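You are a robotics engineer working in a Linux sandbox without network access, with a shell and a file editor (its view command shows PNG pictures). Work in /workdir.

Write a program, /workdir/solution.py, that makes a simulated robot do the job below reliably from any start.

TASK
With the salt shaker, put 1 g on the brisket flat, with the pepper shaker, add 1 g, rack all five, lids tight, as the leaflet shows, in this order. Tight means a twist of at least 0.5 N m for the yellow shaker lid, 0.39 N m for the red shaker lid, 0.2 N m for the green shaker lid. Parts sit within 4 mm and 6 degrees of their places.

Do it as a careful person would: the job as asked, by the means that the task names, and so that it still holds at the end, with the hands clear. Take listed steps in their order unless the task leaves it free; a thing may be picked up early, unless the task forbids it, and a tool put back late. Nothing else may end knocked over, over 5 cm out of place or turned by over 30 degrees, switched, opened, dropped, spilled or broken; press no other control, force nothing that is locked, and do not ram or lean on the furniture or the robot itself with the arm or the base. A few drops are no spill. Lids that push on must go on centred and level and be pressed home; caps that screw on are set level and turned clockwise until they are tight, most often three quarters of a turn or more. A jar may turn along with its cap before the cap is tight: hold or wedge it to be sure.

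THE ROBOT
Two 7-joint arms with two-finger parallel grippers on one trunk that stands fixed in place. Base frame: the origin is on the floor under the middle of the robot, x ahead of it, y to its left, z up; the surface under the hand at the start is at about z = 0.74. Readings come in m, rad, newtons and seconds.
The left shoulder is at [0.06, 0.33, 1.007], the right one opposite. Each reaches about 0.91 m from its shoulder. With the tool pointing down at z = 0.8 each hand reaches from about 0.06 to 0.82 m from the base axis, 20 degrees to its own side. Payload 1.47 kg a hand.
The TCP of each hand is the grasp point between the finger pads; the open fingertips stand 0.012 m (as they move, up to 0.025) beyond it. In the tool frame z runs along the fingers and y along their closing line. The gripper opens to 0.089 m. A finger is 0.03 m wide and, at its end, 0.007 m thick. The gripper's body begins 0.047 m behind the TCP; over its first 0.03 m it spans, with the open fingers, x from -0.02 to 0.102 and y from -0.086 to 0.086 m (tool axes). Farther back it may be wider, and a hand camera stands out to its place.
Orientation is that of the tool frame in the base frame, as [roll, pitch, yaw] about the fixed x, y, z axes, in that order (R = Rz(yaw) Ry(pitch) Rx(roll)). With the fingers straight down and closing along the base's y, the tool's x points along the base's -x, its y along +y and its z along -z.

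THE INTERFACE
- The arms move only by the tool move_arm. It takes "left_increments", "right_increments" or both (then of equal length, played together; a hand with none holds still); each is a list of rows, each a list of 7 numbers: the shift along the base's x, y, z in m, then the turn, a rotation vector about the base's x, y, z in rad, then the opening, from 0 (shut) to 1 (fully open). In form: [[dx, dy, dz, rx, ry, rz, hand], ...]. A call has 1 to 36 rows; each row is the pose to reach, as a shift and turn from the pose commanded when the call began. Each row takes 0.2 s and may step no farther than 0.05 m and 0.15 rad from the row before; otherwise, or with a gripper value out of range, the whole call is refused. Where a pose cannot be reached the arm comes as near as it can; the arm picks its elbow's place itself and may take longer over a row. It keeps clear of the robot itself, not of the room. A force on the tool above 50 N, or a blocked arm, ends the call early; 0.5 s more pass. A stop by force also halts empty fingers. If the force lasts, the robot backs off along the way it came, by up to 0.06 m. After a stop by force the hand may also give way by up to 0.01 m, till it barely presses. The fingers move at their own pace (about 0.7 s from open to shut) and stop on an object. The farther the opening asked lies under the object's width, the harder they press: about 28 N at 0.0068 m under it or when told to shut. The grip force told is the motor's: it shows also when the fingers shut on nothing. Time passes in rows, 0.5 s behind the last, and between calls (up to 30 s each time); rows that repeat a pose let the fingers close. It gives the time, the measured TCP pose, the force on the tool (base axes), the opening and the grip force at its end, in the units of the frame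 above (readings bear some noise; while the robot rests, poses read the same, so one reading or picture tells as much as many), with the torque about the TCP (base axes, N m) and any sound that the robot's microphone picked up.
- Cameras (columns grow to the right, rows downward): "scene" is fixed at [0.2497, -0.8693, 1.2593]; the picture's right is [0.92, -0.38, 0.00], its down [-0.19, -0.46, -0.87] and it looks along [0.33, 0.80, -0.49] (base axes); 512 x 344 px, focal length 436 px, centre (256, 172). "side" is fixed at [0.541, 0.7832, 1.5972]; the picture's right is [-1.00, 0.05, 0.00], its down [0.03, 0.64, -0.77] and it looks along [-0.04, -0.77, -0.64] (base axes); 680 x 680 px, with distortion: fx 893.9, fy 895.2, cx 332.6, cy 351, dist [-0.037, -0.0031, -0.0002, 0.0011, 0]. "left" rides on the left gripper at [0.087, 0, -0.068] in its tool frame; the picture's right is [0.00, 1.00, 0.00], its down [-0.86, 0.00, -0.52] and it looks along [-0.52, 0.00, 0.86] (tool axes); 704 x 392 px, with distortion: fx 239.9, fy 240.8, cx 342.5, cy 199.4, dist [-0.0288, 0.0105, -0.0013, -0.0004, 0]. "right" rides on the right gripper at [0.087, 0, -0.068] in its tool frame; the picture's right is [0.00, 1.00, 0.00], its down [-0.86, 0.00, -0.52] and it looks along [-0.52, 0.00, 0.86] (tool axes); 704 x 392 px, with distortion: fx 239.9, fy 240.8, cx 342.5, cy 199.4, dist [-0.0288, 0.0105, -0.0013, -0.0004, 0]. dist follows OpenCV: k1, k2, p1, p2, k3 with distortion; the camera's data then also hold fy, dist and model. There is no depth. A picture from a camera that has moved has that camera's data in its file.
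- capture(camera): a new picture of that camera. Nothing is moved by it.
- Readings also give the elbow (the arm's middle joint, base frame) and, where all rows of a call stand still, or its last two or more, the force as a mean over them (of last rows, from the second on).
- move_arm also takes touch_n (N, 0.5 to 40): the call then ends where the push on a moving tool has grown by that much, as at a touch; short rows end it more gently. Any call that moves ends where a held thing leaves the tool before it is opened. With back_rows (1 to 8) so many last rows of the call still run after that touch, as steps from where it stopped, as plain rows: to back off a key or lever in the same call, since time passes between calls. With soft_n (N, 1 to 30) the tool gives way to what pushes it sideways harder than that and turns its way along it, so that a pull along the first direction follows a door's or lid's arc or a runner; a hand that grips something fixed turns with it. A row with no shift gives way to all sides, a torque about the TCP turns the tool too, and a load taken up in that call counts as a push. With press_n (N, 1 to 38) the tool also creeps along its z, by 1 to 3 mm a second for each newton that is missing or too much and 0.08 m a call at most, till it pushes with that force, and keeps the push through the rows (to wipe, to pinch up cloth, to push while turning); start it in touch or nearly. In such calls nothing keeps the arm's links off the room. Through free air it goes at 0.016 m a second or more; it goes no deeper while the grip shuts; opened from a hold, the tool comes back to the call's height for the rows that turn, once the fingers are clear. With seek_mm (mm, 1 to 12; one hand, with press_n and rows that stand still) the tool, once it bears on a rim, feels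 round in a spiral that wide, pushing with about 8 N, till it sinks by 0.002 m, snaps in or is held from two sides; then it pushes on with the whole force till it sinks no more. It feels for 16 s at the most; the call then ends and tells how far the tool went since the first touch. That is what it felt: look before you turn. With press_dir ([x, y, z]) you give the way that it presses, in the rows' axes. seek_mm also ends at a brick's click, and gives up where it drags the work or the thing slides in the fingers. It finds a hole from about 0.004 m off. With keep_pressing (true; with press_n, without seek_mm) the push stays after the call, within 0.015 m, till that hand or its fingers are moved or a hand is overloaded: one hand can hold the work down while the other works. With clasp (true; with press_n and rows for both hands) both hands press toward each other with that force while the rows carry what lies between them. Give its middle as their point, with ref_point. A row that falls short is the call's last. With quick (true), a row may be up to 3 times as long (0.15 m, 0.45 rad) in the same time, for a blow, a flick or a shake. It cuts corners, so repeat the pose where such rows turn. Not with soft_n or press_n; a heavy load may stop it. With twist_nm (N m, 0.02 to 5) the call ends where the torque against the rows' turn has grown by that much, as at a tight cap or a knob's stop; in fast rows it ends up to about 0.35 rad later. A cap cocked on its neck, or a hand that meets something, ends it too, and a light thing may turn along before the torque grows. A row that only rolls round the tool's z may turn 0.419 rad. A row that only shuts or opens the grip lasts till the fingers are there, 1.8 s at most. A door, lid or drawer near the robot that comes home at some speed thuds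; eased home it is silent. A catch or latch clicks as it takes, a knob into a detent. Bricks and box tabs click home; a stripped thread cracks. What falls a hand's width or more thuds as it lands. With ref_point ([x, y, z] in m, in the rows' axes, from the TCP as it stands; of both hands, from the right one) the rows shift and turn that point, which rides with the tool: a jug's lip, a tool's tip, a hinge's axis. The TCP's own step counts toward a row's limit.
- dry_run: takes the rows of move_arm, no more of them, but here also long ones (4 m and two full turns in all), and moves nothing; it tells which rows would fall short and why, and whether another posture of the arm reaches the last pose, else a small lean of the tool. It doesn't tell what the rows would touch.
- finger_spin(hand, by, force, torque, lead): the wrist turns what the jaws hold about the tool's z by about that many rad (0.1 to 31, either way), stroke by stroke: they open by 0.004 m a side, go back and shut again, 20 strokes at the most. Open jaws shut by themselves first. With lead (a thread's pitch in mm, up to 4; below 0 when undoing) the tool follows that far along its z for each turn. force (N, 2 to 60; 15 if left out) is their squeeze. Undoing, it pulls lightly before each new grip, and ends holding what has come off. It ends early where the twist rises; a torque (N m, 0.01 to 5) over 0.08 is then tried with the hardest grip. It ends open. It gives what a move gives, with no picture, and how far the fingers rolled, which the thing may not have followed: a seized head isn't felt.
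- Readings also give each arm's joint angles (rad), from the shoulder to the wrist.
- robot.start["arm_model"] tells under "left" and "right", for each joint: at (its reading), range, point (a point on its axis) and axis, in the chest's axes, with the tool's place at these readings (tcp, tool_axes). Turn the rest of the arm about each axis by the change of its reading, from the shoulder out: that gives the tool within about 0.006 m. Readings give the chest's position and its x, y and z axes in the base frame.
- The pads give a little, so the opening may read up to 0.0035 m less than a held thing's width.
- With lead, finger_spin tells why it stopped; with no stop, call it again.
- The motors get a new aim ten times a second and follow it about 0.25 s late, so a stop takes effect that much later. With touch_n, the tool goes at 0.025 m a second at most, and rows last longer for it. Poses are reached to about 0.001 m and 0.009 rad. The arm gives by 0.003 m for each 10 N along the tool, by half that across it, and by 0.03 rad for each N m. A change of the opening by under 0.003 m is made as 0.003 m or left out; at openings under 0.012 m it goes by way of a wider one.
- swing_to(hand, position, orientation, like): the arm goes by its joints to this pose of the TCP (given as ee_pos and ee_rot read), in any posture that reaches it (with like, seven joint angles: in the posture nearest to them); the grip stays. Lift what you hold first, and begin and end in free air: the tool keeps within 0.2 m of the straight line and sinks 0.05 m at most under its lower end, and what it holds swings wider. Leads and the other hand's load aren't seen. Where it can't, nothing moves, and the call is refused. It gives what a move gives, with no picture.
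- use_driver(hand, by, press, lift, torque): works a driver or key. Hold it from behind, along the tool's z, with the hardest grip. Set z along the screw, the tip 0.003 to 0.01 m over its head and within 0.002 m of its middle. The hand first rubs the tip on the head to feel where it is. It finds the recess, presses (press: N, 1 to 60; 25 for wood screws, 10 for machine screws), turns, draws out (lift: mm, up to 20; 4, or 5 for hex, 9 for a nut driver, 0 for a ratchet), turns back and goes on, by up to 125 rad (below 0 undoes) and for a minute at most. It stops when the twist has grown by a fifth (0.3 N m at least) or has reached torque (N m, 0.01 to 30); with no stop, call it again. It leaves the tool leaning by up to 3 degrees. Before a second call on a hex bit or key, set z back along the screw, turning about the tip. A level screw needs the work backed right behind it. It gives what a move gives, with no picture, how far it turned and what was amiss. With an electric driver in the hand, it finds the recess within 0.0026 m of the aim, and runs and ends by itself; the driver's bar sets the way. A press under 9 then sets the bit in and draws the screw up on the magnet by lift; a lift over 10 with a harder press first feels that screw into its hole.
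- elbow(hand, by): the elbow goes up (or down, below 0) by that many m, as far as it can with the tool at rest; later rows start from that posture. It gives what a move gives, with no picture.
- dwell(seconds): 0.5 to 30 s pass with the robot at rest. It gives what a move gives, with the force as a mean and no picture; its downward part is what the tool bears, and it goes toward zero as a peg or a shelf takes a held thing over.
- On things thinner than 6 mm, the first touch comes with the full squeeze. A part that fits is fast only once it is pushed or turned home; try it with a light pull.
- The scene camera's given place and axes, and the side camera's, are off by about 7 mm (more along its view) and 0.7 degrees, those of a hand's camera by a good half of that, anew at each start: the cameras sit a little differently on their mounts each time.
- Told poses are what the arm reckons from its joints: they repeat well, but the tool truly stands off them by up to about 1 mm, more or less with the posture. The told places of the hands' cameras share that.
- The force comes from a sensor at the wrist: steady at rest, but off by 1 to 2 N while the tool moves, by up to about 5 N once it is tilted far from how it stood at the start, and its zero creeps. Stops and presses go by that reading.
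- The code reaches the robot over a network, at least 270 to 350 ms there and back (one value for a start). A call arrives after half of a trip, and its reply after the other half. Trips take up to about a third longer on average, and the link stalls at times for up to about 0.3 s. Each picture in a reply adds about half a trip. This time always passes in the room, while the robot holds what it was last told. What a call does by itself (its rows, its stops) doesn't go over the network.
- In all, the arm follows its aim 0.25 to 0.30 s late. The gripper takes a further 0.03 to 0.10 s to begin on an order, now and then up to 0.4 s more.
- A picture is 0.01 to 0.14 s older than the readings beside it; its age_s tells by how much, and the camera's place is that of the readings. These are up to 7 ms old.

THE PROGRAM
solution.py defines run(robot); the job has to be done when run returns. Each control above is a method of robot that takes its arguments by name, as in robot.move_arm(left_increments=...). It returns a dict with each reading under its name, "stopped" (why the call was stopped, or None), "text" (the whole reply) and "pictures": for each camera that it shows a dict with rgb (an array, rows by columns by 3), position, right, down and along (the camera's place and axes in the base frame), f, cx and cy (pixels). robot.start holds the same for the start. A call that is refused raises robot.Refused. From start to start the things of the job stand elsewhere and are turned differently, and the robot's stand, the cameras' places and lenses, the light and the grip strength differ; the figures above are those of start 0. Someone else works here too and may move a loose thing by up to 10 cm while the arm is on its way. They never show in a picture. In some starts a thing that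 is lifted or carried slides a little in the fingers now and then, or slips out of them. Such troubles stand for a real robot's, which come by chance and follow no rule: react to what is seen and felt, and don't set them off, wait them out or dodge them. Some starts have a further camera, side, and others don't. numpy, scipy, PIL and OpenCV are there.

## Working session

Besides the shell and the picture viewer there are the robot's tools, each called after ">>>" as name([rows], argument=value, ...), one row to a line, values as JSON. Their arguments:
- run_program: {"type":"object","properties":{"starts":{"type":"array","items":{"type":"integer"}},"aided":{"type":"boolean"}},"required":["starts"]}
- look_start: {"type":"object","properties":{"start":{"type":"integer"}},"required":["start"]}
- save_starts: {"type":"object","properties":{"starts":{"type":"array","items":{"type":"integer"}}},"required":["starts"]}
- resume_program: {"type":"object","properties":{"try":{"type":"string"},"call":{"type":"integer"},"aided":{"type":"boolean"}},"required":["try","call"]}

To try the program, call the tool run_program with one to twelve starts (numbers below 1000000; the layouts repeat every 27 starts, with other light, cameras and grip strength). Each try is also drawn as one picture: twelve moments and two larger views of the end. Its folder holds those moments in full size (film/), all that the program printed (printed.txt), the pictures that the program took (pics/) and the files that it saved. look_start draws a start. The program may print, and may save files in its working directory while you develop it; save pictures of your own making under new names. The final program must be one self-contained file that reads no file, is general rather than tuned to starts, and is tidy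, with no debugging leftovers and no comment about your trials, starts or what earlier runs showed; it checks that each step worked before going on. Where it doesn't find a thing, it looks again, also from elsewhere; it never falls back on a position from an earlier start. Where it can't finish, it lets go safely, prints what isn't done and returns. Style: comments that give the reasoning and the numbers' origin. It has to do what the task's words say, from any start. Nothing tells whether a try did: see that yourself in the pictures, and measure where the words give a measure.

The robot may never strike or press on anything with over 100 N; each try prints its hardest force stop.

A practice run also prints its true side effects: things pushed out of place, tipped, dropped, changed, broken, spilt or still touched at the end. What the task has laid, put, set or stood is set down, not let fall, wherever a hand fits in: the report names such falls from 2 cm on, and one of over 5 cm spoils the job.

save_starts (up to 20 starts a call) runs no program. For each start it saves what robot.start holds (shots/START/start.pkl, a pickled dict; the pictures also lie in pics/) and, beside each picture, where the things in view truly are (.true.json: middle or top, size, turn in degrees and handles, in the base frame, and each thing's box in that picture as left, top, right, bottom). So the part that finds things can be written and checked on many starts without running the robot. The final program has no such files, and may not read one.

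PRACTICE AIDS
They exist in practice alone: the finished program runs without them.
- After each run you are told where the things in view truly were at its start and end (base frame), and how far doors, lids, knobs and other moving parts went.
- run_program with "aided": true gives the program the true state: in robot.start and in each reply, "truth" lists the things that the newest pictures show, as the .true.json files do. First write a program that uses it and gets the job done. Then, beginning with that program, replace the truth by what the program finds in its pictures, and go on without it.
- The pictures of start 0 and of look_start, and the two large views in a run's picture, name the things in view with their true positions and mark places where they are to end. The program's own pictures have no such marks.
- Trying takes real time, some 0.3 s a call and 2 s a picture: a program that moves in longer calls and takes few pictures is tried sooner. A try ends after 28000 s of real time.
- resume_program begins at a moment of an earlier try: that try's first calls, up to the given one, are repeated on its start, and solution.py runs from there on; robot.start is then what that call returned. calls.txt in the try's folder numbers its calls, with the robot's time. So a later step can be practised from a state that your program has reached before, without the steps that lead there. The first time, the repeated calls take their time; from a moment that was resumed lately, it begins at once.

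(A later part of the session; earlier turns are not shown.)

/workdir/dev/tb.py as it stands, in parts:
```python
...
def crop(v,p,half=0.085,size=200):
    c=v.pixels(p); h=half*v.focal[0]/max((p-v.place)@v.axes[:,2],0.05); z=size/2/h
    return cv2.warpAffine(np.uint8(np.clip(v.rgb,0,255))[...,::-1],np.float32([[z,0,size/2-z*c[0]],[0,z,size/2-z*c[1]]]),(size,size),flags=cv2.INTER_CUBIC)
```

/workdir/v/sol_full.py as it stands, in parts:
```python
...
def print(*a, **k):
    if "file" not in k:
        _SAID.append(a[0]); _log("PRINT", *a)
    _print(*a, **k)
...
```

```bash
cd /workdir && cat src/p5_job.py
```

```text
# ---------------------------------------------------------------- the job

# A gram is under what the wrist's sensor can weigh, so it is dealt out by tippings.  A tin that is
# tipped over slowly gives one spurt and then stops; fast strokes would vary threefold.
SPURT = {"white": 0.33, "black": 0.19}  # g, from a tin's loss in weight over thirty tippings
# The share of a spurt that is out after so many of a tipping's 31 poses, from counting the grains.
SPURT_SHARES, SPURT_POSES = (0.0, 0.72, 1.0), (19, 25, 31)
DOSE = 1.2  # g; the spurts are known to a tenth, and twice that is added so as not to fall short of the gram
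TONE_A_GRAM = {"white": 0.046, "black": -0.09}  # how much the spice lightens the brisket's middle
TIGHT = {"yellow": 0.5, "red": 0.39, "green": 0.2}  # N m, from the task

# A hand that is aimed into something fixed pushes with about this many N for each m.
STIFFNESS = 1150.0
# The thread has a 3 mm pitch and seats within a turn and a half.
PITCH = 0.003
RUN_DOWN = 600 * DEG

TRIES = 8  # for each step

# Where each hand looks at the bench from: TCP, azimuth, lean.  At a lean of 31 degrees the
# camera looks straight down.  The upright poses turn it right round, which calibrates it.
SURVEY = {"left": [((0.50, 0.30, 1.02), 0, 31), ((0.68, 0.20, 1.00), -10, 31), ((0.52, 0.05, 1.00), -30, 31),
                   ((0.60, 0.12, 0.99), -110, 0), ((0.62, 0.17, 0.99), 70, 0)],
          "right": [((0.42, -0.40, 1.03), 0, 31), ((0.51, -0.44, 1.04), 0, 31), ((0.62, -0.36, 1.02), 0, 31),
                    ((0.64, -0.12, 1.00), 20, 31), ((0.46, -0.07, 1.00), 35, 31), ((0.58, -0.15, 0.99), -70, 0),
                    ((0.58, -0.15, 0.99), 110, 0)]}


def drawn_in(pose):
    """A pose brought to where nothing tall stands, so that the arm can swing from it."""
    return np.array([min(pose[0][0], 0.6), pose[0][1], max(pose[0][2], 1.0)]), pose[1]


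class Job:
    """The steps of the task, and the skills that they share."""

    def __init__(self, robot):
        self.robot = robot
        self.arms = [Arm(robot, hand) for hand in HANDS]
        self.scene = Scene()
        self.planner = Planner(self.scene, self.arms)
        self.busy = None  # the arm that last worked
        self.given = dict.fromkeys(TINS, 0.0)  # g
        self.tone = None  # of the brisket, before the spice that is being put on
        self.fastened = set()
        # What is met by looking afresh; numpy raises ValueError where a picture leaves nothing to fit.
        self.setbacks = (Trouble, robot.Refused, ValueError)

    # ------------------------------------------------ going about and looking

    def swing(self, arm, pose):
        arm.resting, self.scene.open_tracks = False, {}
        try:
            self.swing_clear(arm, pose)
        except self.robot.Refused:
            # The robot refuses a swing that would stray far from the straight line; two shorter ones do not.
            self.swing_clear(arm, arm.rest_pose)
            self.swing_clear(arm, pose)

    def swing_clear(self, arm, pose):
        if self.planner.can_swing(arm, pose):
            arm.swing(pose)
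            return
        arm.move([drawn_in(arm.pose)])
        arm.swing(drawn_in(pose))
        arm.move([pose])

    def park(self, arm):
        if not arm.resting:
            self.swing(arm, arm.rest_pose)
            arm.resting = True

    def travel(self, arm, pose):
        """Bring an empty hand to a pose, with the other one out of its way."""
        for other in self.arms:
            if other is not arm:
                self.park(other)
        self.swing(arm, pose)
        self.busy = arm

    def survey(self, views=(), doubtful=None):
        """Look over the whole bench and find everything; a doubtful part may be placed or not."""
        views = list(views)
        for again in (False, True):
            for arm in self.arms:
                for place, azimuth, lean in SURVEY[arm.hand]:
                    place = np.add(place, (-0.06, 0.05, 0.03) if again else 0.0)
                    self.travel(arm, (place, tool_axes(azimuth * DEG, lean * DEG)))
                    arm.move([arm.aim], FULL_OPEN)  # lets the arm settle for the picture
                    views.append(arm.view(self.scene.mounts[arm.hand]))
            missing = self.scene.take_in(views, fallen=again)
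            if doubtful and doubtful.placed and doubtful.name in missing:
                doubtful.placed = False
                missing = self.scene.take_in(views, fallen=again)
                doubtful.placed = doubtful.name in missing
            if not missing:
                return
        raise DeadEnd("not found: " + ", ".join(missing))

    def look(self, arm):
        """Take a picture.  Gives the things seen, and whether anything has been moved."""
        view = arm.view(self.scene.mounts[arm.hand])
        before = {thing: thing.top for thing in self.scene.exposed()}
        seen = self.scene.watch(view)
        if arm.load:
            self.see_load(arm, view)
        return seen, any(length(thing.top - top) > 0.012 for thing, top in before.items())

    @staticmethod
    def see_load(arm, view):
        """Measure where the held thing sits in the fingers, where it may have slid.  Tells whether it showed."""
        thing, (position, axes) = arm.load, arm.pose
        axis, everywhere = axes @ up_in_tool(arm.lean), np.ones_like(view.clear)
        if (view.place - thing.top) @ axis < 0.02:
            return False  # its top faces away from the camera
        top, match, _ = max((fit_top(view, thing, thing.top + slide * axis, everywhere, axis, np.eye(3))
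                             for slide in np.arange(-0.015, 0.01, 0.0025)), key=lambda fit: fit[1])
        if match < 0.7:
            return False
        # The direction to it is good to 0.7 mm, its distance (told by its size) only to 2 mm.
        ray = unit(top - view.place)
        trusted = axis - (1 - (0.7 / 2) ** 2) * (axis @ ray) * ray
        slide = trusted @ (top - thing.top) / (trusted @ axis)
        height = thing.top @ axis + (slide if abs(slide) > 0.003 else 0.0)
        thing.top = top + ray * (height - top @ axis) / (ray @ axis)
        arm.grasp = (thing.top - position) @ axes
        return True

    # ------------------------------------------------ taking and putting

    def reach_for(self, thing, plan):
        """Bring open fingers round a thing, looking on the way; `plan` chooses the hold."""
        for _ in range(4):
            hold = plan()
            if hold is None:
                raise Trouble(f"no hand gets at the {thing.name}")
            arm = hold.arm
            self.travel(arm, hold.route(thing.top)[-1])
            arm.move([hold.route(thing.top)[-1]], FULL_OPEN)
            seen, moved = self.look(arm)
            if thing not in seen:
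                raise Trouble(f"the {thing.name} is not where it was")
            if moved:
                continue
            _, above, hover = hold.route(thing.top)
            arm.way_out = [hover]
            arm.move([above], 2 * thing.radius + PLAY)
            seen, moved = self.look(arm)
            if not moved and thing not in seen:
                # Either it has just gone, or it shows badly from so near.
                arm.move([hover])
                seen, moved = self.look(arm)
                moved |= thing not in seen
                if not moved:
                    arm.move([above])
            if not moved:
                route = hold.route(thing.top)
                arm.way_out = route[1:]
                if not arm.move([shifted(route[1], -0.005 * UP), route[0]], step=0.005, touch_n=4):
                    self.scene.open_tracks = {}
                    return hold
            self.leave(arm)
        raise Trouble(f"the fingers did not get round the {thing.name}")

    @staticmethod
    def leave(arm):
        """Go the arm's way out, from its nearest pose on."""
        path, arm.way_out = arm.way_out, []
        if path:
            position, axes = arm.pose
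            nearest = np.argmin([length(p - position) + 0.1 * length(rotvec_of(r @ axes.T)) for p, r in path])
            arm.move(path[nearest:])

    @staticmethod
    def pinch(arm, thing):
        arm.grip(0.0)
        if abs(arm.width - 2 * thing.radius) > 0.007:
            raise Trouble(f"the fingers shut to {arm.width:.3f} m, which is not the {thing.name}")

    def take(self, thing, plan):
        """Pick a thing up and bring it to the travelling height; returns the arm."""
        arm = self.reach_for(thing, plan).arm
        self.lift(arm, thing)
        return arm

    def lift(self, arm, thing):
        self.pinch(arm, thing)
        position, axes = arm.pose
        arm.grasp = (thing.top - position) @ axes * (1, 0, 1)  # the fingers centre it between them
        arm.lean = np.arctan2(thing.axis @ axes[:, 0], -thing.axis @ axes[:, 2])
        arm.load, thing.held, thing.stood, thing.lying = thing, True, thing.top, None
        self.leave(arm)
        self.look(arm)

    def let_go(self, arm):
        arm.aim = arm.pose
        opening = 2 * arm.load.radius + PLAY
        arm.forget_load()
        arm.grip(opening)
        self.scene.open_tracks = {}
        self.leave(arm)

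    def set_down(self, arm, spots):
        """Stand the load on the bench, at the first of these places that it can be brought to."""
        early = np.zeros(3)  # where its top was when it last touched too soon
        for spot in spots[:40]:
            plan = (length((spot - early) * LEVEL) > 0.06 and self.planner.room_at(arm.load, spot) > 0.003
                    and self.planner.placing(arm, spot, False))
            if not plan:
                continue
            hold, path = plan
            route = hold.route(spot)
            arm.move(path)
            if self.look(arm)[1]:
                return self.set_down(arm, spots)
            hold.grasp, arm.way_out = arm.grasp, route[1:]
            arm.move([route[1]])
            if arm.move([hold.pose(spot, -0.022)], step=0.005, touch_n=3):
                # A lid under it makes it touch 17 mm too soon.  If it does the same elsewhere,
                # it has slid in the fingers unseen, and this is the bench.
                if arm.load.top[2] < spot[2] + 0.012 or abs(arm.load.top[2] - early[2]) < 0.004:
                    return self.let_go(arm)
                early = arm.load.top
            self.leave(arm)
        raise Trouble(f"found no place to stand the {arm.load.name}")

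    def shift(self, thing, spots):
        """Move a thing to where it is easier to get at."""
        def plan():
            holds = (self.planner.transfer(thing, spot, False, self.busy) for spot in spots[:4])
            return next(filter(None, holds), None)

        self.set_down(self.take(thing, plan), spots)

    def make_room(self, thing, plan):
        """If no hold can be planned, move away the neighbours that are in the way."""
        loose = [other for other in self.scene.parts() if other is not thing and not other.placed
                 and other.lying is None and thing.gap(other.top) < 0.15]
        loose.sort(key=lambda other: thing.gap(at_height(other.top, thing.top[2])))
        for away in (chosen for count in range(3) for chosen in combinations(loose[:4], count)):
            for other in away:
                other.held = True  # plans pass over what is held
            helps = plan()
            for other in away:
                other.held = False
            if helps:
                for other in away:
                    self.shift(other, [spot for spot in self.planner.free_spots(other, other.top)
                                       if thing.gap(spot) > 0.14])
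                return

    def stand_up(self, shaker):
        """Take a shaker that has fallen over, and stand it on the bench again."""
        def holds():
            return self.planner.lying_holds(shaker, shaker.top, shaker.lying, RIGHTING_HOLDS)

        self.make_room(shaker, lambda: holds() or self.planner.turning(shaker))
        if not holds():
            self.lay_round(shaker)
        if not holds():
            raise Trouble(f"no hand gets at the fallen {shaker.name}")
        self.set_down(self.take_lying(holds()[0]), self.planner.free_spots(shaker, shaker.top))

    def lay_round(self, shaker):
        """Lay a fallen shaker at a place and in a direction from which a hand can stand it up."""
        plan = self.planner.turning(shaker)
        if plan:
            hold, path, route, top, facing = plan
            arm = self.take_lying(hold)
            arm.move(path + [route[1]])
            arm.way_out = route[1:]
            arm.move([shifted(route[0], -0.006 * UP)], step=0.005, touch_n=3)
            self.let_go(arm)
            shaker.top, shaker.lying = top, facing

    def take_lying(self, hold):
        arm, shaker = hold.arm, hold.thing
        seat, above, hover = hold.route(shaker.top)
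        self.travel(arm, hover)
        arm.way_out = [above, hover]
        arm.move([hover, above], 2 * shaker.radius + LYING_PLAY)
        if arm.move([shifted(above, -0.005 * UP), seat], step=0.005, touch_n=4):
            raise Trouble(f"the fingers did not get round the fallen {shaker.name}")
        self.lift(arm, shaker)
        return arm

    def take_for_seat(self, thing):
        """Take a part by a hold that serves at its seat, by way of the bench's middle if none does."""
        def plan():
            return self.planner.transfer(thing, self.scene.seat_of(thing), True, self.busy)

        if not plan():
            self.shift(thing, self.planner.free_spots(thing, np.array([0.52, 0.0, BENCH])))
        return self.take(thing, plan)

    def line_up(self, arm):
        """Carry the load to just short of its seat, and look at both from there; returns the hold."""
        thing, host = arm.load, self.scene.host_of(arm.load)
        for _ in range(4):
            plan = self.planner.placing(arm, self.scene.seat_of(thing), True)
            if plan is None:
                raise Trouble(f"the {thing.name} cannot be brought to its seat")
            hold, path = plan
            aside, hover = hold.route(self.scene.seat_of(thing))[2:]
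            arm.move(path + [hover])
            seen, moved = self.look(arm)
            if not moved and hover[0][2] > aside[0][2] + 0.02:
                arm.way_out = [hover]
                arm.move([aside, aside])
                near, moved = self.look(arm)
                seen += near
            if moved:
                self.leave(arm)
            elif host in seen or host.kind == "ring" and any(t.kind == "ring" or t.placed for t in seen):
                hold.grasp = arm.grasp
                return hold
            else:
                break
        raise Trouble(f"the {host.name} is not where it was")

    def insert(self, arm):
        """Lower a shaker into its ring or a lid over its shaker, feeling for the middle."""
        hold, thing = self.line_up(arm), arm.load
        seat = self.scene.seat_of(thing)
< truncated lines 325-341 >
...     if thing.top[2] <= seat[2] + sunk:
                return hold
            # It stands on the rim, and the moment tells on which side.  A lid has to go
            # towards that side, a shaker away from it.
            arm.move([shifted(arm.pose, 0.004 * UP)], pressing=True)
            seat = seat + 0.001 * unit(np.cross(UP, moment)) * (1 if thing.kind == "lid" else -1)
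        raise Trouble(f"the {thing.name} does not go down onto its seat")

    def leave_seated(self, arm):
        """Let go of a part at its seat, and see that it stays there."""
        thing = arm.load
        thing.placed = True
        if thing.kind == "shaker" or thing in self.fastened:
            thing.top = at_height(thing.top, self.scene.seat_of(thing)[2])
        self.let_go(arm)
        if thing not in self.look(arm)[0] or length((thing.top - self.scene.host_of(thing).top) * LEVEL) > 0.006:
            raise Trouble(f"the {thing.name} does not show at its seat")

    # ------------------------------------------------ the steps

    def season(self, colour):
        """Put a gram from a tin on the brisket, and see that it shows there; if not, try once more."""
        if self.tone is None:
            self.tone = self.look_at_meat()
        for total in (DOSE, 2 * DOSE):
            while self.given[colour] < total:
                self.tip_tin(self.scene.things["shaker", colour], total)
            # The tone is too coarse to weigh by: a third of the usual change will do.
            tone = self.look_at_meat()
            if (tone - self.tone) / TONE_A_GRAM[colour] > DOSE / 3:
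                self.tone = tone
                return
        raise DeadEnd(f"no {SPICE[colour]} shows on the brisket")

    def look_at_meat(self):
        """Look straight down on the brisket, following it if it has been moved; gives its tone."""
        arm = self.planner.seasoning_arm()
        for _ in range(3):
            azimuths = azimuth_of(self.scene.meat - arm.shoulder) + DEG * np.array([0, 30, -30, 60, -60])
            pose = self.planner.viewpoint(arm, self.scene.meat, azimuths, 0.04, 31 * DEG)
            if pose is None:
                raise Trouble("the brisket is out of reach")
            self.travel(arm, pose)
            arm.move([pose], FULL_OPEN)
            view = arm.view(self.scene.mounts[arm.hand])
            meat = meat_sighting(view, view.clear_above(MEAT_TOP, self.scene.parts()))
            # Within 12 mm the known place is kept, so that the tones are those of one patch.
            if meat is None or not 0.012 < length(meat - self.scene.meat) < 0.15:
                break
            self.scene.meat = meat
        return tone_of(view, self.scene.meat)

    def tip_tin(self, tin, total):
        """Take a tin, tip it over the brisket until it has given this many grams in all, and stand it back."""
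        if not self.planner.side_hold(tin, tin.top):
            self.shift(tin, [spot for spot in self.planner.free_spots(tin, tin.top)[:30]
                             if self.planner.side_hold(tin, spot)])
        arm = self.take(tin, lambda: self.planner.side_hold(tin, tin.top))
        for _ in range(3):
            plans = self.planner.seasonings(arm, tin, arm.grasp, arm.lean, arm.pose)
            path, poses = next((plan for plan in plans if arm.can_follow(plan[0] + plan[1][::3])), (None, None))
            if not path:
                raise Trouble("the brisket is out of reach")
            arm.move(path)
            if self.meat_stays(arm):
                break
        while self.given[tin.colour] < total:
            share = (total - self.given[tin.colour]) / SPURT[tin.colour]
            way = poses[:round(np.interp(share, SPURT_SHARES, SPURT_POSES))]
            self.given[tin.colour] = min(self.given[tin.colour] + SPURT[tin.colour], total)
            arm.way_out = way[::-1]
            arm.play([(pose, 0.0) for pose in way + way[-1:]])
            self.leave(arm)
            # Once it has slid it hangs off its centre of mass and would swivel, so it is taken afresh.
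            if (not self.see_load(arm, arm.view(self.scene.mounts[arm.hand]))
                    or length(arm.grasp - grasp_of(tin, arm.lean, SIDE_DEPTH)) > 0.009):
                break
        self.set_down(arm, [tin.stood] + self.planner.free_spots(tin, tin.stood))

    def meat_stays(self, arm):
        """The tin hides the meat from its own hand, so the other hand checks that it is still there."""
        other = next(a for a in self.arms if a is not arm)
        side = np.sign(arm.shoulder[1])
        pose = self.planner.viewpoint(other, self.scene.meat, side * DEG * np.array([90, 75, 60]), 0.32, 50 * DEG)
        if pose is None:
            return True
        self.swing(other, pose)
        view = other.view(self.scene.mounts[other.hand])
        self.park(other)
        meat = meat_sighting(view, view.clear_above(MEAT_TOP, self.scene.parts()))
        # From so low a viewpoint its middle is only good to 25 mm.
        if meat is None or length(meat - self.scene.meat) < 0.035:
            return True
        self.scene.meat = meat
        return False

    def rack(self, colour):
        shaker = self.scene.things["shaker", colour]
        if not shaker.placed:
            arm = self.take_for_seat(shaker)
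            self.insert(arm)
            self.leave_seated(arm)

    def press_lid(self, colour):
        """Put a tin's lid on and press it until it clicks."""
        lid = self.scene.things["lid", colour]
        if not lid.placed:
            arm = self.take_for_seat(lid)
            self.insert(arm)
        elif lid in self.fastened:
            return
        else:
            arm = self.take_hold_of_seated(lid)
        rest, give = arm.aim, np.zeros(3)
        # It clicks at 11 to 14 N; the pads begin to slip at 30 N.
        for push in (8, 14, 18, 22, 26):
            give += (arm.wrench(lid.top)[0] - push * UP) / STIFFNESS
            arm.move([shifted(rest, give)], step=0.004, pressing=True)
            if "snap" in arm.reply["text"]:
                self.fastened.add(lid)
                break
        arm.move([arm.pose], step=0.005, pressing=True)
        self.leave_seated(arm)
        if lid not in self.fastened:
            raise Trouble(f"the {lid.name} did not click")

    def take_hold_of_seated(self, lid):
        def plan():
            holds = [hold for arm in self.arms for hold in self.planner.holds(arm, lid, lid.top, LEANS)]
            return min(holds, key=lambda hold: hold.cost + 3 * hold.lean, default=None)

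        hold = self.reach_for(lid, plan)
        arm = hold.arm
        self.pinch(arm, lid)
        arm.tare()
        arm.load, arm.grasp, arm.lean, lid.held = lid, hold.grasp, hold.lean, True
        return arm

    def screw_lid(self, colour):
        """Put a jar's lid on, run it down its thread and tighten it."""
        lid = self.scene.things["lid", colour]
        if not lid.placed:
            arm = self.take_for_seat(lid)
            self.insert(arm)
            self.leave_seated(arm)
        plans = []

        def plan():
            plans[:] = [self.planner.screwing(lid)]
            return plans[0] and plans[0][0]

        # The goal lies 15 % and the sensor's noise above what the task asks.
        goal, best, turns = 1.15 * TIGHT[colour] + 0.02, 0.0, RUN_DOWN
        for _ in range(4):
            hold = self.reach_for(lid, plan)
            _, span, way = plans[0]
            self.run_down(hold, span, turns)
            best = max(best, self.tighten(hold, way, goal))
            lid.top = at_height(lid.top, self.scene.seat_of(lid)[2])
            self.leave(hold.arm)
            if best >= goal:
                break
            turns = RUN_DOWN / 2 if best < 0.15 else 0.0  # under 0.15 N m it has not met its seat yet
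        if best < 1.06 * TIGHT[colour]:
            raise Trouble(f"the {lid.name} took only {best:.2f} N m")
        self.fastened.add(lid)

    def press_down(self, arm, pose, push):
        """Push straight down from a pose; returns the offset of the aim that does it.

        The arm gives slantwise, so the sideways force is measured and taken out.
        """
        give = -push * UP / STIFFNESS
        arm.move([shifted(pose, give)], step=0.005, pressing=True)
        return give + (arm.wrench(pose[0])[0] - push * UP) / STIFFNESS

    def run_down(self, hold, span, total):
        """Turn a lid clockwise in strokes, pressing so that its thread takes and the jar stands still."""
        arm, lid, azimuth = hold.arm, hold.thing, hold.azimuth
        loose = 2 * lid.radius + 0.008

        def arc(start, end):
            azimuths = np.linspace(start, end, int(abs(end - start) / ROW_TWIST) + 2)
            return [replace(hold, azimuth=a).pose(lid.top) for a in azimuths]

        give = None
        while total > 0:
            end = max(span[1], span[0] - max(total, 0.5))
            arm.play([(pose, loose) for pose in arc(azimuth, span[0])])
            stroke = arc(span[0], end)
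            arm.move(stroke[:1])
            if give is None:
                arm.tare()
            self.pinch(arm, lid)
            if give is None:
                give = self.press_down(arm, stroke[0], 9.0)
            arm.play([(shifted(stroke[0], give / 2), 0.0)] * 2
                     + [(shifted(pose, give - UP * PITCH * k * ROW_TWIST / (2 * np.pi)), 0.0)
                        for k, pose in enumerate(stroke)] + [(stroke[-1], 0.0)] * 3 + [(stroke[-1], loose)])
            total, azimuth = total - (span[0] - end), end
        arm.play([(pose, loose) for pose in arc(azimuth, hold.azimuth)])

    def tighten(self, hold, way, goal):
        """Twist a lid with its jar wedged in the ring; returns the greatest twist that it bore.

        Upright, the jar turns along from 0.1 N m on.  Pressed with 10 N and tilted against
        its ring with 5 N, it holds 0.7 N m; from 7 N on the caddy would slide.
        """
        arm, lid = hold.arm, hold.thing
        start = hold.pose(lid.top)
        arm.move([start])
        self.pinch(arm, lid)
        arm.tare(3)
        upright = give = self.press_down(arm, start, 10.0)
        axis = turn(WEDGE_TILT * np.cross(UP, way)) @ UP
        twist, torques, best = 0.0, [0.0], 0.0
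        for _ in range(28):
            arm.move([shifted(wedged(start, lid.top, way, WEDGE_TILT, twist), give)], step=0.005, twist=0.07,
                     pressing=True)
            force, moment = arm.wrench(posed(hold.grasp, arm.pose))
            torques.append(moment @ axis)
            best = max(best, np.mean(torques[-2:]))  # one reading is good to 0.02 N m
            if best >= goal or twist >= WEDGE_TWIST:
                break
            lack = 5.0 * way - 10.0 * UP + force
            give = give + 0.9 * lack / STIFFNESS
            if lack @ way < 1.5:
                twist += 0.06
        # Ease the twist and the wedge, stand the jar up still pressed, and only then unload it.
        twist -= 0.03
        arm.move([shifted(wedged(start, lid.top, way, WEDGE_TILT, twist), give - 5.0 * way / STIFFNESS),
                  shifted(wedged(start, lid.top, way, 0.0, twist), upright), wedged(start, lid.top, way, 0.0, twist)],
                 step=0.005, twist=0.05, pressing=True)
        arm.grip(2 * lid.radius + 0.008)
        arm.way_out = [shifted(arm.aim, 0.035 * UP)] + hold.route(lid.top)[-1:]
        return best

    def check_rack(self):
        """See from above that all five lids sit over their rings."""
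        unseen = {self.scene.things["lid", colour] for colour in COLOURS}
        middle = at_height(self.scene.caddy, BENCH)
        for arm in sorted(self.arms, key=lambda arm: arm is not self.busy):
            pose = self.planner.viewpoint(arm, middle, [azimuth_of(middle - arm.shoulder)], 0.1, 31 * DEG)
            if pose and unseen:
                self.travel(arm, pose)
                arm.move([pose], FULL_OPEN)
                unseen -= {lid for lid in self.look(arm)[0]
                           if length((lid.top - ring_top(self.scene.caddy, lid.colour)) * LEVEL) < 0.006}
        if unseen:
            raise Trouble("not seen in the rack: " + ", ".join(lid.name for lid in unseen))

    # ------------------------------------------------ order and recovery

    def clear_hands(self):
        """Stand down whatever is held, and lift the hands off the work."""
        for arm in self.arms:
            if arm.load and arm.load.placed:
                arm.forget_load()
            if not arm.load and arm.opening < arm.width - 0.003:
                arm.aim = arm.pose
                arm.grip(min(arm.width + PLAY, FULL_OPEN))
            self.leave(arm)
            if arm.load:
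                self.set_down(arm, self.planner.free_spots(arm.load, arm.load.top))

    def steps(self):
        """What is to be done, in order: (name, action, the part that it places)."""
        def part(kind, colour):
            return self.scene.things[kind, colour]

        return ([(f"{SPICE[c]} on the brisket", partial(self.season, c), None) for c in ("white", "black")]
                + [(f"rack the {SPICE[c]}", partial(self.rack, c), part("shaker", c)) for c in JARS]
                + [(f"screw on the {c} lid", partial(self.screw_lid, c), part("lid", c)) for c in JARS]
                + [(f"rack the {SPICE[c]}", partial(self.rack, c), part("shaker", c)) for c in TINS]
                + [(f"press on the {c} lid", partial(self.press_lid, c), part("lid", c)) for c in TINS]
                + [("the last check", self.check_rack, None)])

    def attempt(self, action, part):
        """Run a step; after trouble clear the hands, look over the bench afresh and run it again."""
        for tries_left in range(TRIES - 1, -1, -1):
            try:
                if tries_left < TRIES - 1:
                    self.clear_hands()
                    self.survey(doubtful=part)
                    for shaker in [thing for thing in self.scene.parts() if thing.lying is not None]:
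                        self.stand_up(shaker)
                return action()
            except self.setbacks as trouble:
                print(f"Trouble: {trouble}")
                if not tries_left or isinstance(trouble, DeadEnd):
                    raise

    def run(self):
        steps = self.steps()
        try:
            self.survey([arm.view(self.scene.mounts[arm.hand], self.robot.start) for arm in self.arms])
            while steps:
                self.attempt(*steps[0][1:])
                steps.pop(0)
        except self.setbacks as trouble:
            print(f"Stopped, {trouble}.  Not done: {', '.join(name for name, _, _ in steps)}.")
        else:
            print("Seasoned, racked and capped.")
        for tidy in [self.clear_hands] + [partial(self.park, arm) for arm in self.arms]:
            try:
                tidy()
            except self.setbacks as trouble:
                print(f"While clearing the hands: {trouble}")


def run(robot):
    Job(robot).run()
```

```bash
cd /workdir && ls runs/036_start301/film; python3 - <<'E'
from PIL import Image, ImageDraw
import glob
tiles=[]
for s in range(301,312):
    im=Image.open(f'runs/036_start{s}/film.png').convert('RGB')
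    t=im.crop((0,600,640,1000)).resize((480,300))
    fs=sorted(glob.glob(f'runs/036_start{s}/film/*'))
    t=Image.open(fs[-1]).convert('RGB')
    print(s,fs[-1],t.size)
    t=t.resize((480,int(480*t.size[1]/t.size[0])))
    ImageDraw.Draw(t).text((4,4),str(s),fill=(255,255,0))
    tiles.append(t)
H=max(t.size[1] for t in tiles)
W=Image.new('RGB',(480*4,H*3))
for i,t in enumerate(tiles): W.paste(t,((i%4)*480,(i//4)*H))
W.save('v/a.png')
E
```

```text
00_0s.png
01_42s.png
02_97s.png
03_141s.png
04_199s.png
05_282s.png
06_406s.png
07_560s.png
08_772s.png
09_901s.png
10_1064s.png
11_1239s.png
301 runs/036_start301/film/11_1239s.png (640, 400)
302 runs/036_start302/film/11_1215s.png (640, 400)
303 runs/036_start303/film/11_1475s.png (640, 400)
304 runs/036_start304/film/11_1056s.png (640, 400)
305 runs/036_start305/film/11_1120s.png (640, 400)
306 runs/036_start306/film/11_1192s.png (640, 400)
307 runs/036_start307/film/11_1101s.png (640, 400)
308 runs/036_start308/film/11_1099s.png (640, 400)
309 runs/036_start309/film/11_1143s.png (640, 400)
310 runs/036_start310/film/11_1152s.png (640, 400)
311 runs/036_start311/film/11_1129s.png (640, 400)
```

```bash
cd /workdir && cat src/p2_scene.py
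```

```text
# ---------------------------------------------------------------- what stands where

COARSE = Grid(0.005)
LEVEL_STEP = 0.01
LEVELS = BENCH + LEVEL_STEP * np.arange(36)
# The task gives the hand cameras' seats as off by some 4 mm and 0.4 degrees.
MOUNT_SPREAD = np.tile([0.004] * 3 + [0.4 * DEG] * 3, 2)


def score_of(track, tolerance=np.inf):
    """How well a thing was seen; sightings that are out by more than the tolerance count for little."""
    middle = np.median([s.top for s in track], axis=0)
    return sum(s.quality / (1 + (length(s.top - middle) / tolerance) ** 2) for s in track)


def middle_of(track):
    return np.average([s.top for s in track], axis=0, weights=[s.doubt ** -2 for s in track])


def tracks_in(seen):
    """Group sightings that agree within 18 mm (uncalibrated cameras), best first.

    False ones, such as the leaflet's drawings, fall elsewhere from each viewpoint and stay alone.
    """
    tracks = []
    while seen:
        tops = np.array([s.top for s in seen])
        close = length(tops[:, None] - tops) < 0.018
        members = close[np.argmax(close @ [s.quality for s in seen])]
        tracks.append(list({tuple(s.told_place): s for s, member in zip(seen, members) if member}.values()))
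        seen = [s for s, member in zip(seen, members) if not member]
    return sorted((track for track in tracks if len(track) > 1), key=score_of, reverse=True)


def caddy_fit(slots, known):
    """The caddy's (x, y, yaw) from things seen at its slots, leaving out those over 6 mm off; or None.

    Its known yaw counts for as much as two rings would, unless it has clearly been turned.
    """
    for count in range(len(slots), 1, -1):
        for chosen in combinations(slots, count):
            # A racked shaker has 2 mm of play, so a bare ring counts for more.
            weights = np.array([1.0 if thing.kind == "ring" else 0.1 for thing in chosen])
            model = np.array([complex(*RING_PLACES[thing.colour]) for thing in chosen])
            seen = np.array([complex(*thing.top[:2]) for thing in chosen])
            model_middle, seen_middle = (np.average(z, weights=weights) for z in (model, seen))
            pointer = np.sum(weights * (seen - seen_middle) * np.conj(model - model_middle))
            if known is not None and abs(wrap(np.angle(pointer) - known[2])) < 3 * DEG:
                pointer += 2 * 0.04 ** 2 * np.exp(1j * known[2])
            middle = seen_middle - pointer / abs(pointer) * model_middle
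            if np.abs(middle + pointer / abs(pointer) * model - seen).max() < 0.006:
                return np.array([middle.real, middle.imag, np.angle(pointer)])
    return None


class Scene:
    """What is known of the bench: the parts, the caddy, the brisket and the room that is left."""

    def __init__(self):
        self.things = {(kind, colour): Thing(kind, colour) for kind in SIZES for colour in COLOURS}
        self.caddy = self.meat = self.room = None
        self.mounts = {hand: np.zeros(6) for hand in HANDS}
        self.tracks, self.open_tracks = [], {}

    def host_of(self, thing):
        return self.things["ring" if thing.kind == "shaker" else "shaker", thing.colour]

    def parts(self):
        return [t for t in self.things.values() if t.kind != "ring" and t.top is not None]

    def exposed(self):
        """The things on the bench and in the caddy whose tops lie open."""
        covered = [self.host_of(thing) for thing in self.things.values() if thing.placed]
        return [thing for thing in self.things.values() if not thing.held and thing not in covered]

    def seat_of(self, thing):
        """Where a part's top is to end."""
        host = self.host_of(thing).top
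        return at_height(host, CADDY_FLOOR + thing.height) if thing.kind == "shaker" else host + LID_CROWN * UP

    @staticmethod
    def height_of(thing):
        return RING_TOP if thing.kind == "ring" else thing.top[2] if thing.placed else BENCH + thing.height

    def calibrate(self):
        """Find the cameras' seats for which the sightings of each thing agree best."""
        tracks = [track for track in self.tracks if len(track) > 1]
        if not tracks:
            return
        seen = [sighting for track in tracks for sighting in track]
        owner = np.repeat(np.arange(len(tracks)), [len(track) for track in tracks])
        weight = np.array([1 / sighting.doubt for sighting in seen])

        def misfit(x):
            xy = traced(seen, dict(zip(HANDS, x.reshape(2, 6))))[:, :2]
            middles = np.array([np.bincount(owner, c * weight ** 2) for c in xy.T]) / np.bincount(owner, weight ** 2)
            return np.r_[((xy - middles.T[owner]) * weight[:, None]).ravel(), x / MOUNT_SPREAD]

        best = least_squares(misfit, np.concatenate([self.mounts[hand] for hand in HANDS]), loss="soft_l1",
                             x_scale=MOUNT_SPREAD, max_nfev=10).x
        self.mounts = dict(zip(HANDS, best.reshape(2, 6)))
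        for sighting, top in zip(seen, traced(seen, self.mounts)):
            sighting.top = top

    def take_in(self, views, fallen=False):
        """Find everything afresh in pictures from all round; returns the names of what was not found.

        With `fallen`, shakers that do not show upright are looked for on their sides.
        """
        exposed = [thing for thing in self.exposed() if not thing.faint]
        shakers = [thing for thing in exposed if thing.kind == "shaker"]
        # The coloured things come first, since they calibrate the cameras for the look-alike sieves.
        tracks = {thing: self._tracks_of(thing, views) for thing in exposed if thing not in shakers}
        found = {thing: tracks[thing][0] for thing in tracks if tracks[thing]}
        self._learn_from(found, views)
        self._place_caddy(list(found))
        sieves = self._tell_apart(shakers, views)
        self._learn_from(sieves, views)
        found.update(sieves)
        lost = [thing for thing in exposed if thing not in found and thing.kind != "ring"]
        missing = [thing.name for thing in lost if not (fallen and self._find_fallen(views, thing, lost))]
        if not self._place_caddy(list(found)):
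            missing.append("caddy")
        lid = self.things["lid", "black"]
        if lid.faint and not any(self._shows_lid(view, lid) for view in views):
            missing.append(lid.name)
        if not self.find_meat(views) and self.meat is None:
            missing.append("brisket")
        if not missing:
            self._map_room(views)
        return missing

    def _tracks_of(self, thing, views):
        return tracks_in([sighting for view in views for sighting in search(view, thing, self.height_of(thing))])

    def _learn_from(self, found, views):
        self.tracks += found.values()
        self.open_tracks = {}
        self.calibrate()
        for view in views:
            view.mount(self.mounts[view.hand])
        for thing, track in found.items():
            thing.top, thing.lying = middle_of(track), None

    def _find_fallen(self, views, thing, lost):
        if thing.kind != "shaker" or thing.placed or self.room is None:
            return False
        floor = COARSE.at(BENCH)
        # It lies near where it left the hand, on bare bench; the bench's dark edge is at x = 0.3.
        allowed = ((length(floor - thing.top) < 0.3) & (self.room[..., 2] > 0.01) & (self.beside_caddy(floor) > 0.01)
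                   & (floor[..., 0] > 0.32))
        fit = find_lying(views, thing, [part for part in self.parts() if part not in lost], allowed)
        if fit:
            thing.top, thing.lying = fit
        return bool(fit)

    def _tell_apart(self, shakers, views):
        """Share the sieves out among the shakers by their size and height, and the colours of the labels below."""
        sieves = [(track, shaker) for shaker in {(s.radius, s.placed): s for s in shakers}.values()
                  for track in self._tracks_of(shaker, views)
                  # Sieves and empty rings are found at wrong heights too, but there the pictures
                  # disagree by more than 2 mm, and all their sightings count for less than a good one.
                  if score_of(track, 0.002) > 0.7
                  and (shaker.placed or self.caddy is None or self.beside_caddy(middle_of(track)) > 0)]
        bodies = {}
        for track, shaker in sorted(sieves, key=lambda pair: -score_of(pair[0], 0.002)):
            body = replace(shaker, top=middle_of(track), lying=None)
            if all(length((body.top - other.top) * LEVEL) > 0.04 for other in bodies):
                bodies[body] = track
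        worth = np.zeros((len(shakers), len(bodies)))
        for column, (body, track) in enumerate(bodies.items()):
            nearer = [[other for other in bodies if len(bodies[other]) > 2
                       and length(other.top - view.place) < length(body.top - view.place)] for view in views]
            votes = sum(label_votes(view, body, view.clear_above(BENCH, hiding)) for view, hiding in zip(views, nearer))
            for row, shaker in enumerate(shakers):
                if (shaker.radius, shaker.placed) == (body.radius, body.placed):
                    share = votes[COLOURS.index(shaker.colour)] / (votes.sum() + 0.2)
                    worth[row, column] = min(2.8 * score_of(track, 0.002) / len(views), 1) + 2 * share
        tracks = list(bodies.values())
        return {shakers[row]: tracks[column] for row, column in zip(*linear_sum_assignment(worth, maximize=True))
                if worth[row, column] > 0.6}

    def _place_caddy(self, seen):
        """Fit the caddy to what was seen of it; what it holds unseen goes along."""
        caddy = caddy_fit([thing for thing in seen if thing.kind == "ring" or thing.placed], self.caddy)
        if caddy is None:
            return False
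        self.caddy = caddy
        for thing in self.things.values():
            slot = ring_top(caddy, thing.colour)
            if thing.kind == "ring" and (thing not in seen or length(thing.top - slot) > 0.006):
                thing.top = slot
            elif thing.placed and thing not in seen and length((thing.top - slot) * LEVEL) > 0.006:
                thing.top = at_height(slot, thing.top[2])
        return True

    def find_meat(self, views):
        """Take the brisket's place from the view that looks most steeply down on all of it."""
        seen = [(view, meat_sighting(view, view.clear_above(MEAT_TOP, self.parts()))) for view in views]
        seen = [(length((meat - view.place) * LEVEL), meat) for view, meat in seen if meat is not None]
        if seen:
            self.meat = min(seen, key=lambda pair: pair[0])[1]
        return bool(seen)

    def watch(self, view):
        """Bring what one more picture shows up to date; returns the things seen in it."""
        seen = {}
        # Coloured things first: they tell where the caddy has taken the look-alike sieves.
        for sieves in (False, True):
            for thing in self.exposed():
                sighting = self._follow(view, thing) if (thing.kind == "shaker") == sieves else None
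                if sighting:
                    if thing not in self.open_tracks or length(sighting.top - thing.top) > 0.003:
                        self.open_tracks[thing] = []
                        self.tracks.append(self.open_tracks[thing])
                    self.open_tracks[thing].append(sighting)
                    seen[thing], thing.top = sighting, sighting.top
            self._place_caddy(list(seen))
        self.calibrate()
        view.mount(self.mounts[view.hand])
        for thing, sighting in seen.items():
            thing.top = traced([sighting], self.mounts)[0]
            if thing.kind == "lid" and thing.placed:
                self.host_of(thing).top = at_height(thing.top, self.host_of(thing).top[2])
        self._place_caddy(list(seen))
        lid = self.things["lid", "black"]
        return list(seen) + [lid] * (lid.faint and not lid.held and self._shows_lid(view, lid))

    def _shows_lid(self, view, lid):
        """Does a plain face show in the lid's place, where else its shaker's sieve would?"""
        towards = view.place - lid.top
        return bool(length(towards * LEVEL) < towards[2]
                    and face_fits(view, lid, lid.top, view.clear_above(lid.top[2], self.parts())))

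    def _follow(self, view, thing):
        """See a thing where it was; if that place is in plain view and empty, look round it."""
        towards = view.place - thing.top
        if length(towards * LEVEL) > 1.7 * towards[2] or thing.lying is not None or thing.faint and thing.kind == "lid":
            return None
        mask = view.clear_above(thing.top[2], self.parts())
        visible = np.mean(view.sample(mask, view.pixels(thing.top + thing.radius * spokes(24))))
        sighting = sighting_at(view, thing, thing.top, mask, expected=True) if visible > 0.55 else None
        if sighting or visible < 0.8 or thing.faint:
            return sighting
        # A loose thing may be moved by 0.1 m.  Racked sieves look alike, so they only sway.
        reach = 0.02 if thing.kind == "shaker" and thing.placed else 0.13
        others = [t for t in self.parts() if t is not thing and t.kind == thing.kind and not t.held]
        found = [s for s in search(view, thing, thing.top[2]) if length(s.top - thing.top) < reach
                 and all(length((s.top - other.top) * LEVEL) > 0.035 for other in others)]
        return max(found, key=lambda s: s.quality, default=None)

    def beside_caddy(self, points):
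        local = (points * LEVEL - at_height(self.caddy, 0)) @ turn(self.caddy[2] * UP)
        return solid_gap(*np.moveaxis(np.abs(local[..., :2]) - CADDY_HALF, -1, 0))

    def _map_room(self, views):
        """Map all else that stands about: space is free where some camera saw bare bench through it."""
        carved = 19  # levels, up to 0.18 m over the bench; the cameras pass too near the higher ones
        floor = COARSE.at(BENCH)
        free = np.zeros(floor.shape[:2] + (len(LEVELS),), bool)
        shown = np.zeros(floor.shape[:2], bool)
        for view in views:
            wood = bare_bench(view)
            shown |= view.sample(cv2.erode(view.clear_above(BENCH, self.parts()), None, iterations=4),
                                 view.pixels(floor)) > 0
            for k in range(carved):
                free[..., k] |= view.sample(wood, view.pixels(COARSE.at(LEVELS[k]))) > 0
        # Between the robot and x = 0.38 there is only the bench's front edge.
        explained = (floor[..., 0] < 0.38) | (self.beside_caddy(floor) < 0.012)
        for thing in self.parts():
            explained |= thing.gap(COARSE.at(thing.top[2])) < 0.010
        footprint = ndimage.binary_opening(shown & ~free[..., 0] & ~explained, np.ones((3, 3)))
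        solid = footprint[..., None] & ~free
        solid[..., carved:] = ndimage.binary_opening(solid[..., carved - 1], np.ones((8, 8)))[..., None]
        # No bench shows through the air over the pan, which reaches 0.18 m from the brisket's middle.
        pan = length((floor - self.meat) * LEVEL) < 0.19
        solid[pan] &= LEVELS <= MEAT_TOP + 0.001
        # Nor through that over the wide leaflets at the back, which lean away by 1 for each 1.6 up.
        leaflet = ndimage.binary_opening(footprint, np.ones((8, 30)))
        leaflet = ndimage.binary_dilation(leaflet, iterations=3) & footprint & ~pan
        front = np.where(leaflet, floor[..., 0], np.inf).min(0)
        leaflet &= front > 0.7
        solid[leaflet] &= LEVELS < (BENCH + 0.025 + 1.7 * (floor[..., 0] - front))[leaflet, None]
        self.room = ndimage.distance_transform_edt(~solid, sampling=(COARSE.step, COARSE.step, LEVEL_STEP))
        # The erosion has widened every thing by some 4 mm.
        self.room = np.float32(np.where(solid, -0.004, self.room + 0.002))

    def clearance(self, points, ignore=()):
        """Least distance from these points to anything that stands on the bench."""
        level = np.clip(np.rint((points[:, 2] - BENCH) / LEVEL_STEP).astype(int), 0, len(LEVELS) - 1)
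        low = points[points[:, 2] <= max(BENCH + 0.15, points[:, 2].min())]  # no part is taller than 0.12 m
        middle, spread = (low.max(0) + low.min(0)) / 2, np.ptp(low, axis=0) / 2
        gaps = [self.room[(*COARSE.cells(points), level)].min(),
                solid_gap(self.beside_caddy(low), low[:, 2] - RING_TOP).min()]
        for thing in self.parts():
            if not thing.held and thing not in ignore and np.all(np.abs(thing.top - middle)[:2] < spread[:2] + 0.13):
                gaps.append(thing.gap(low).min())
        return min(gaps)
```

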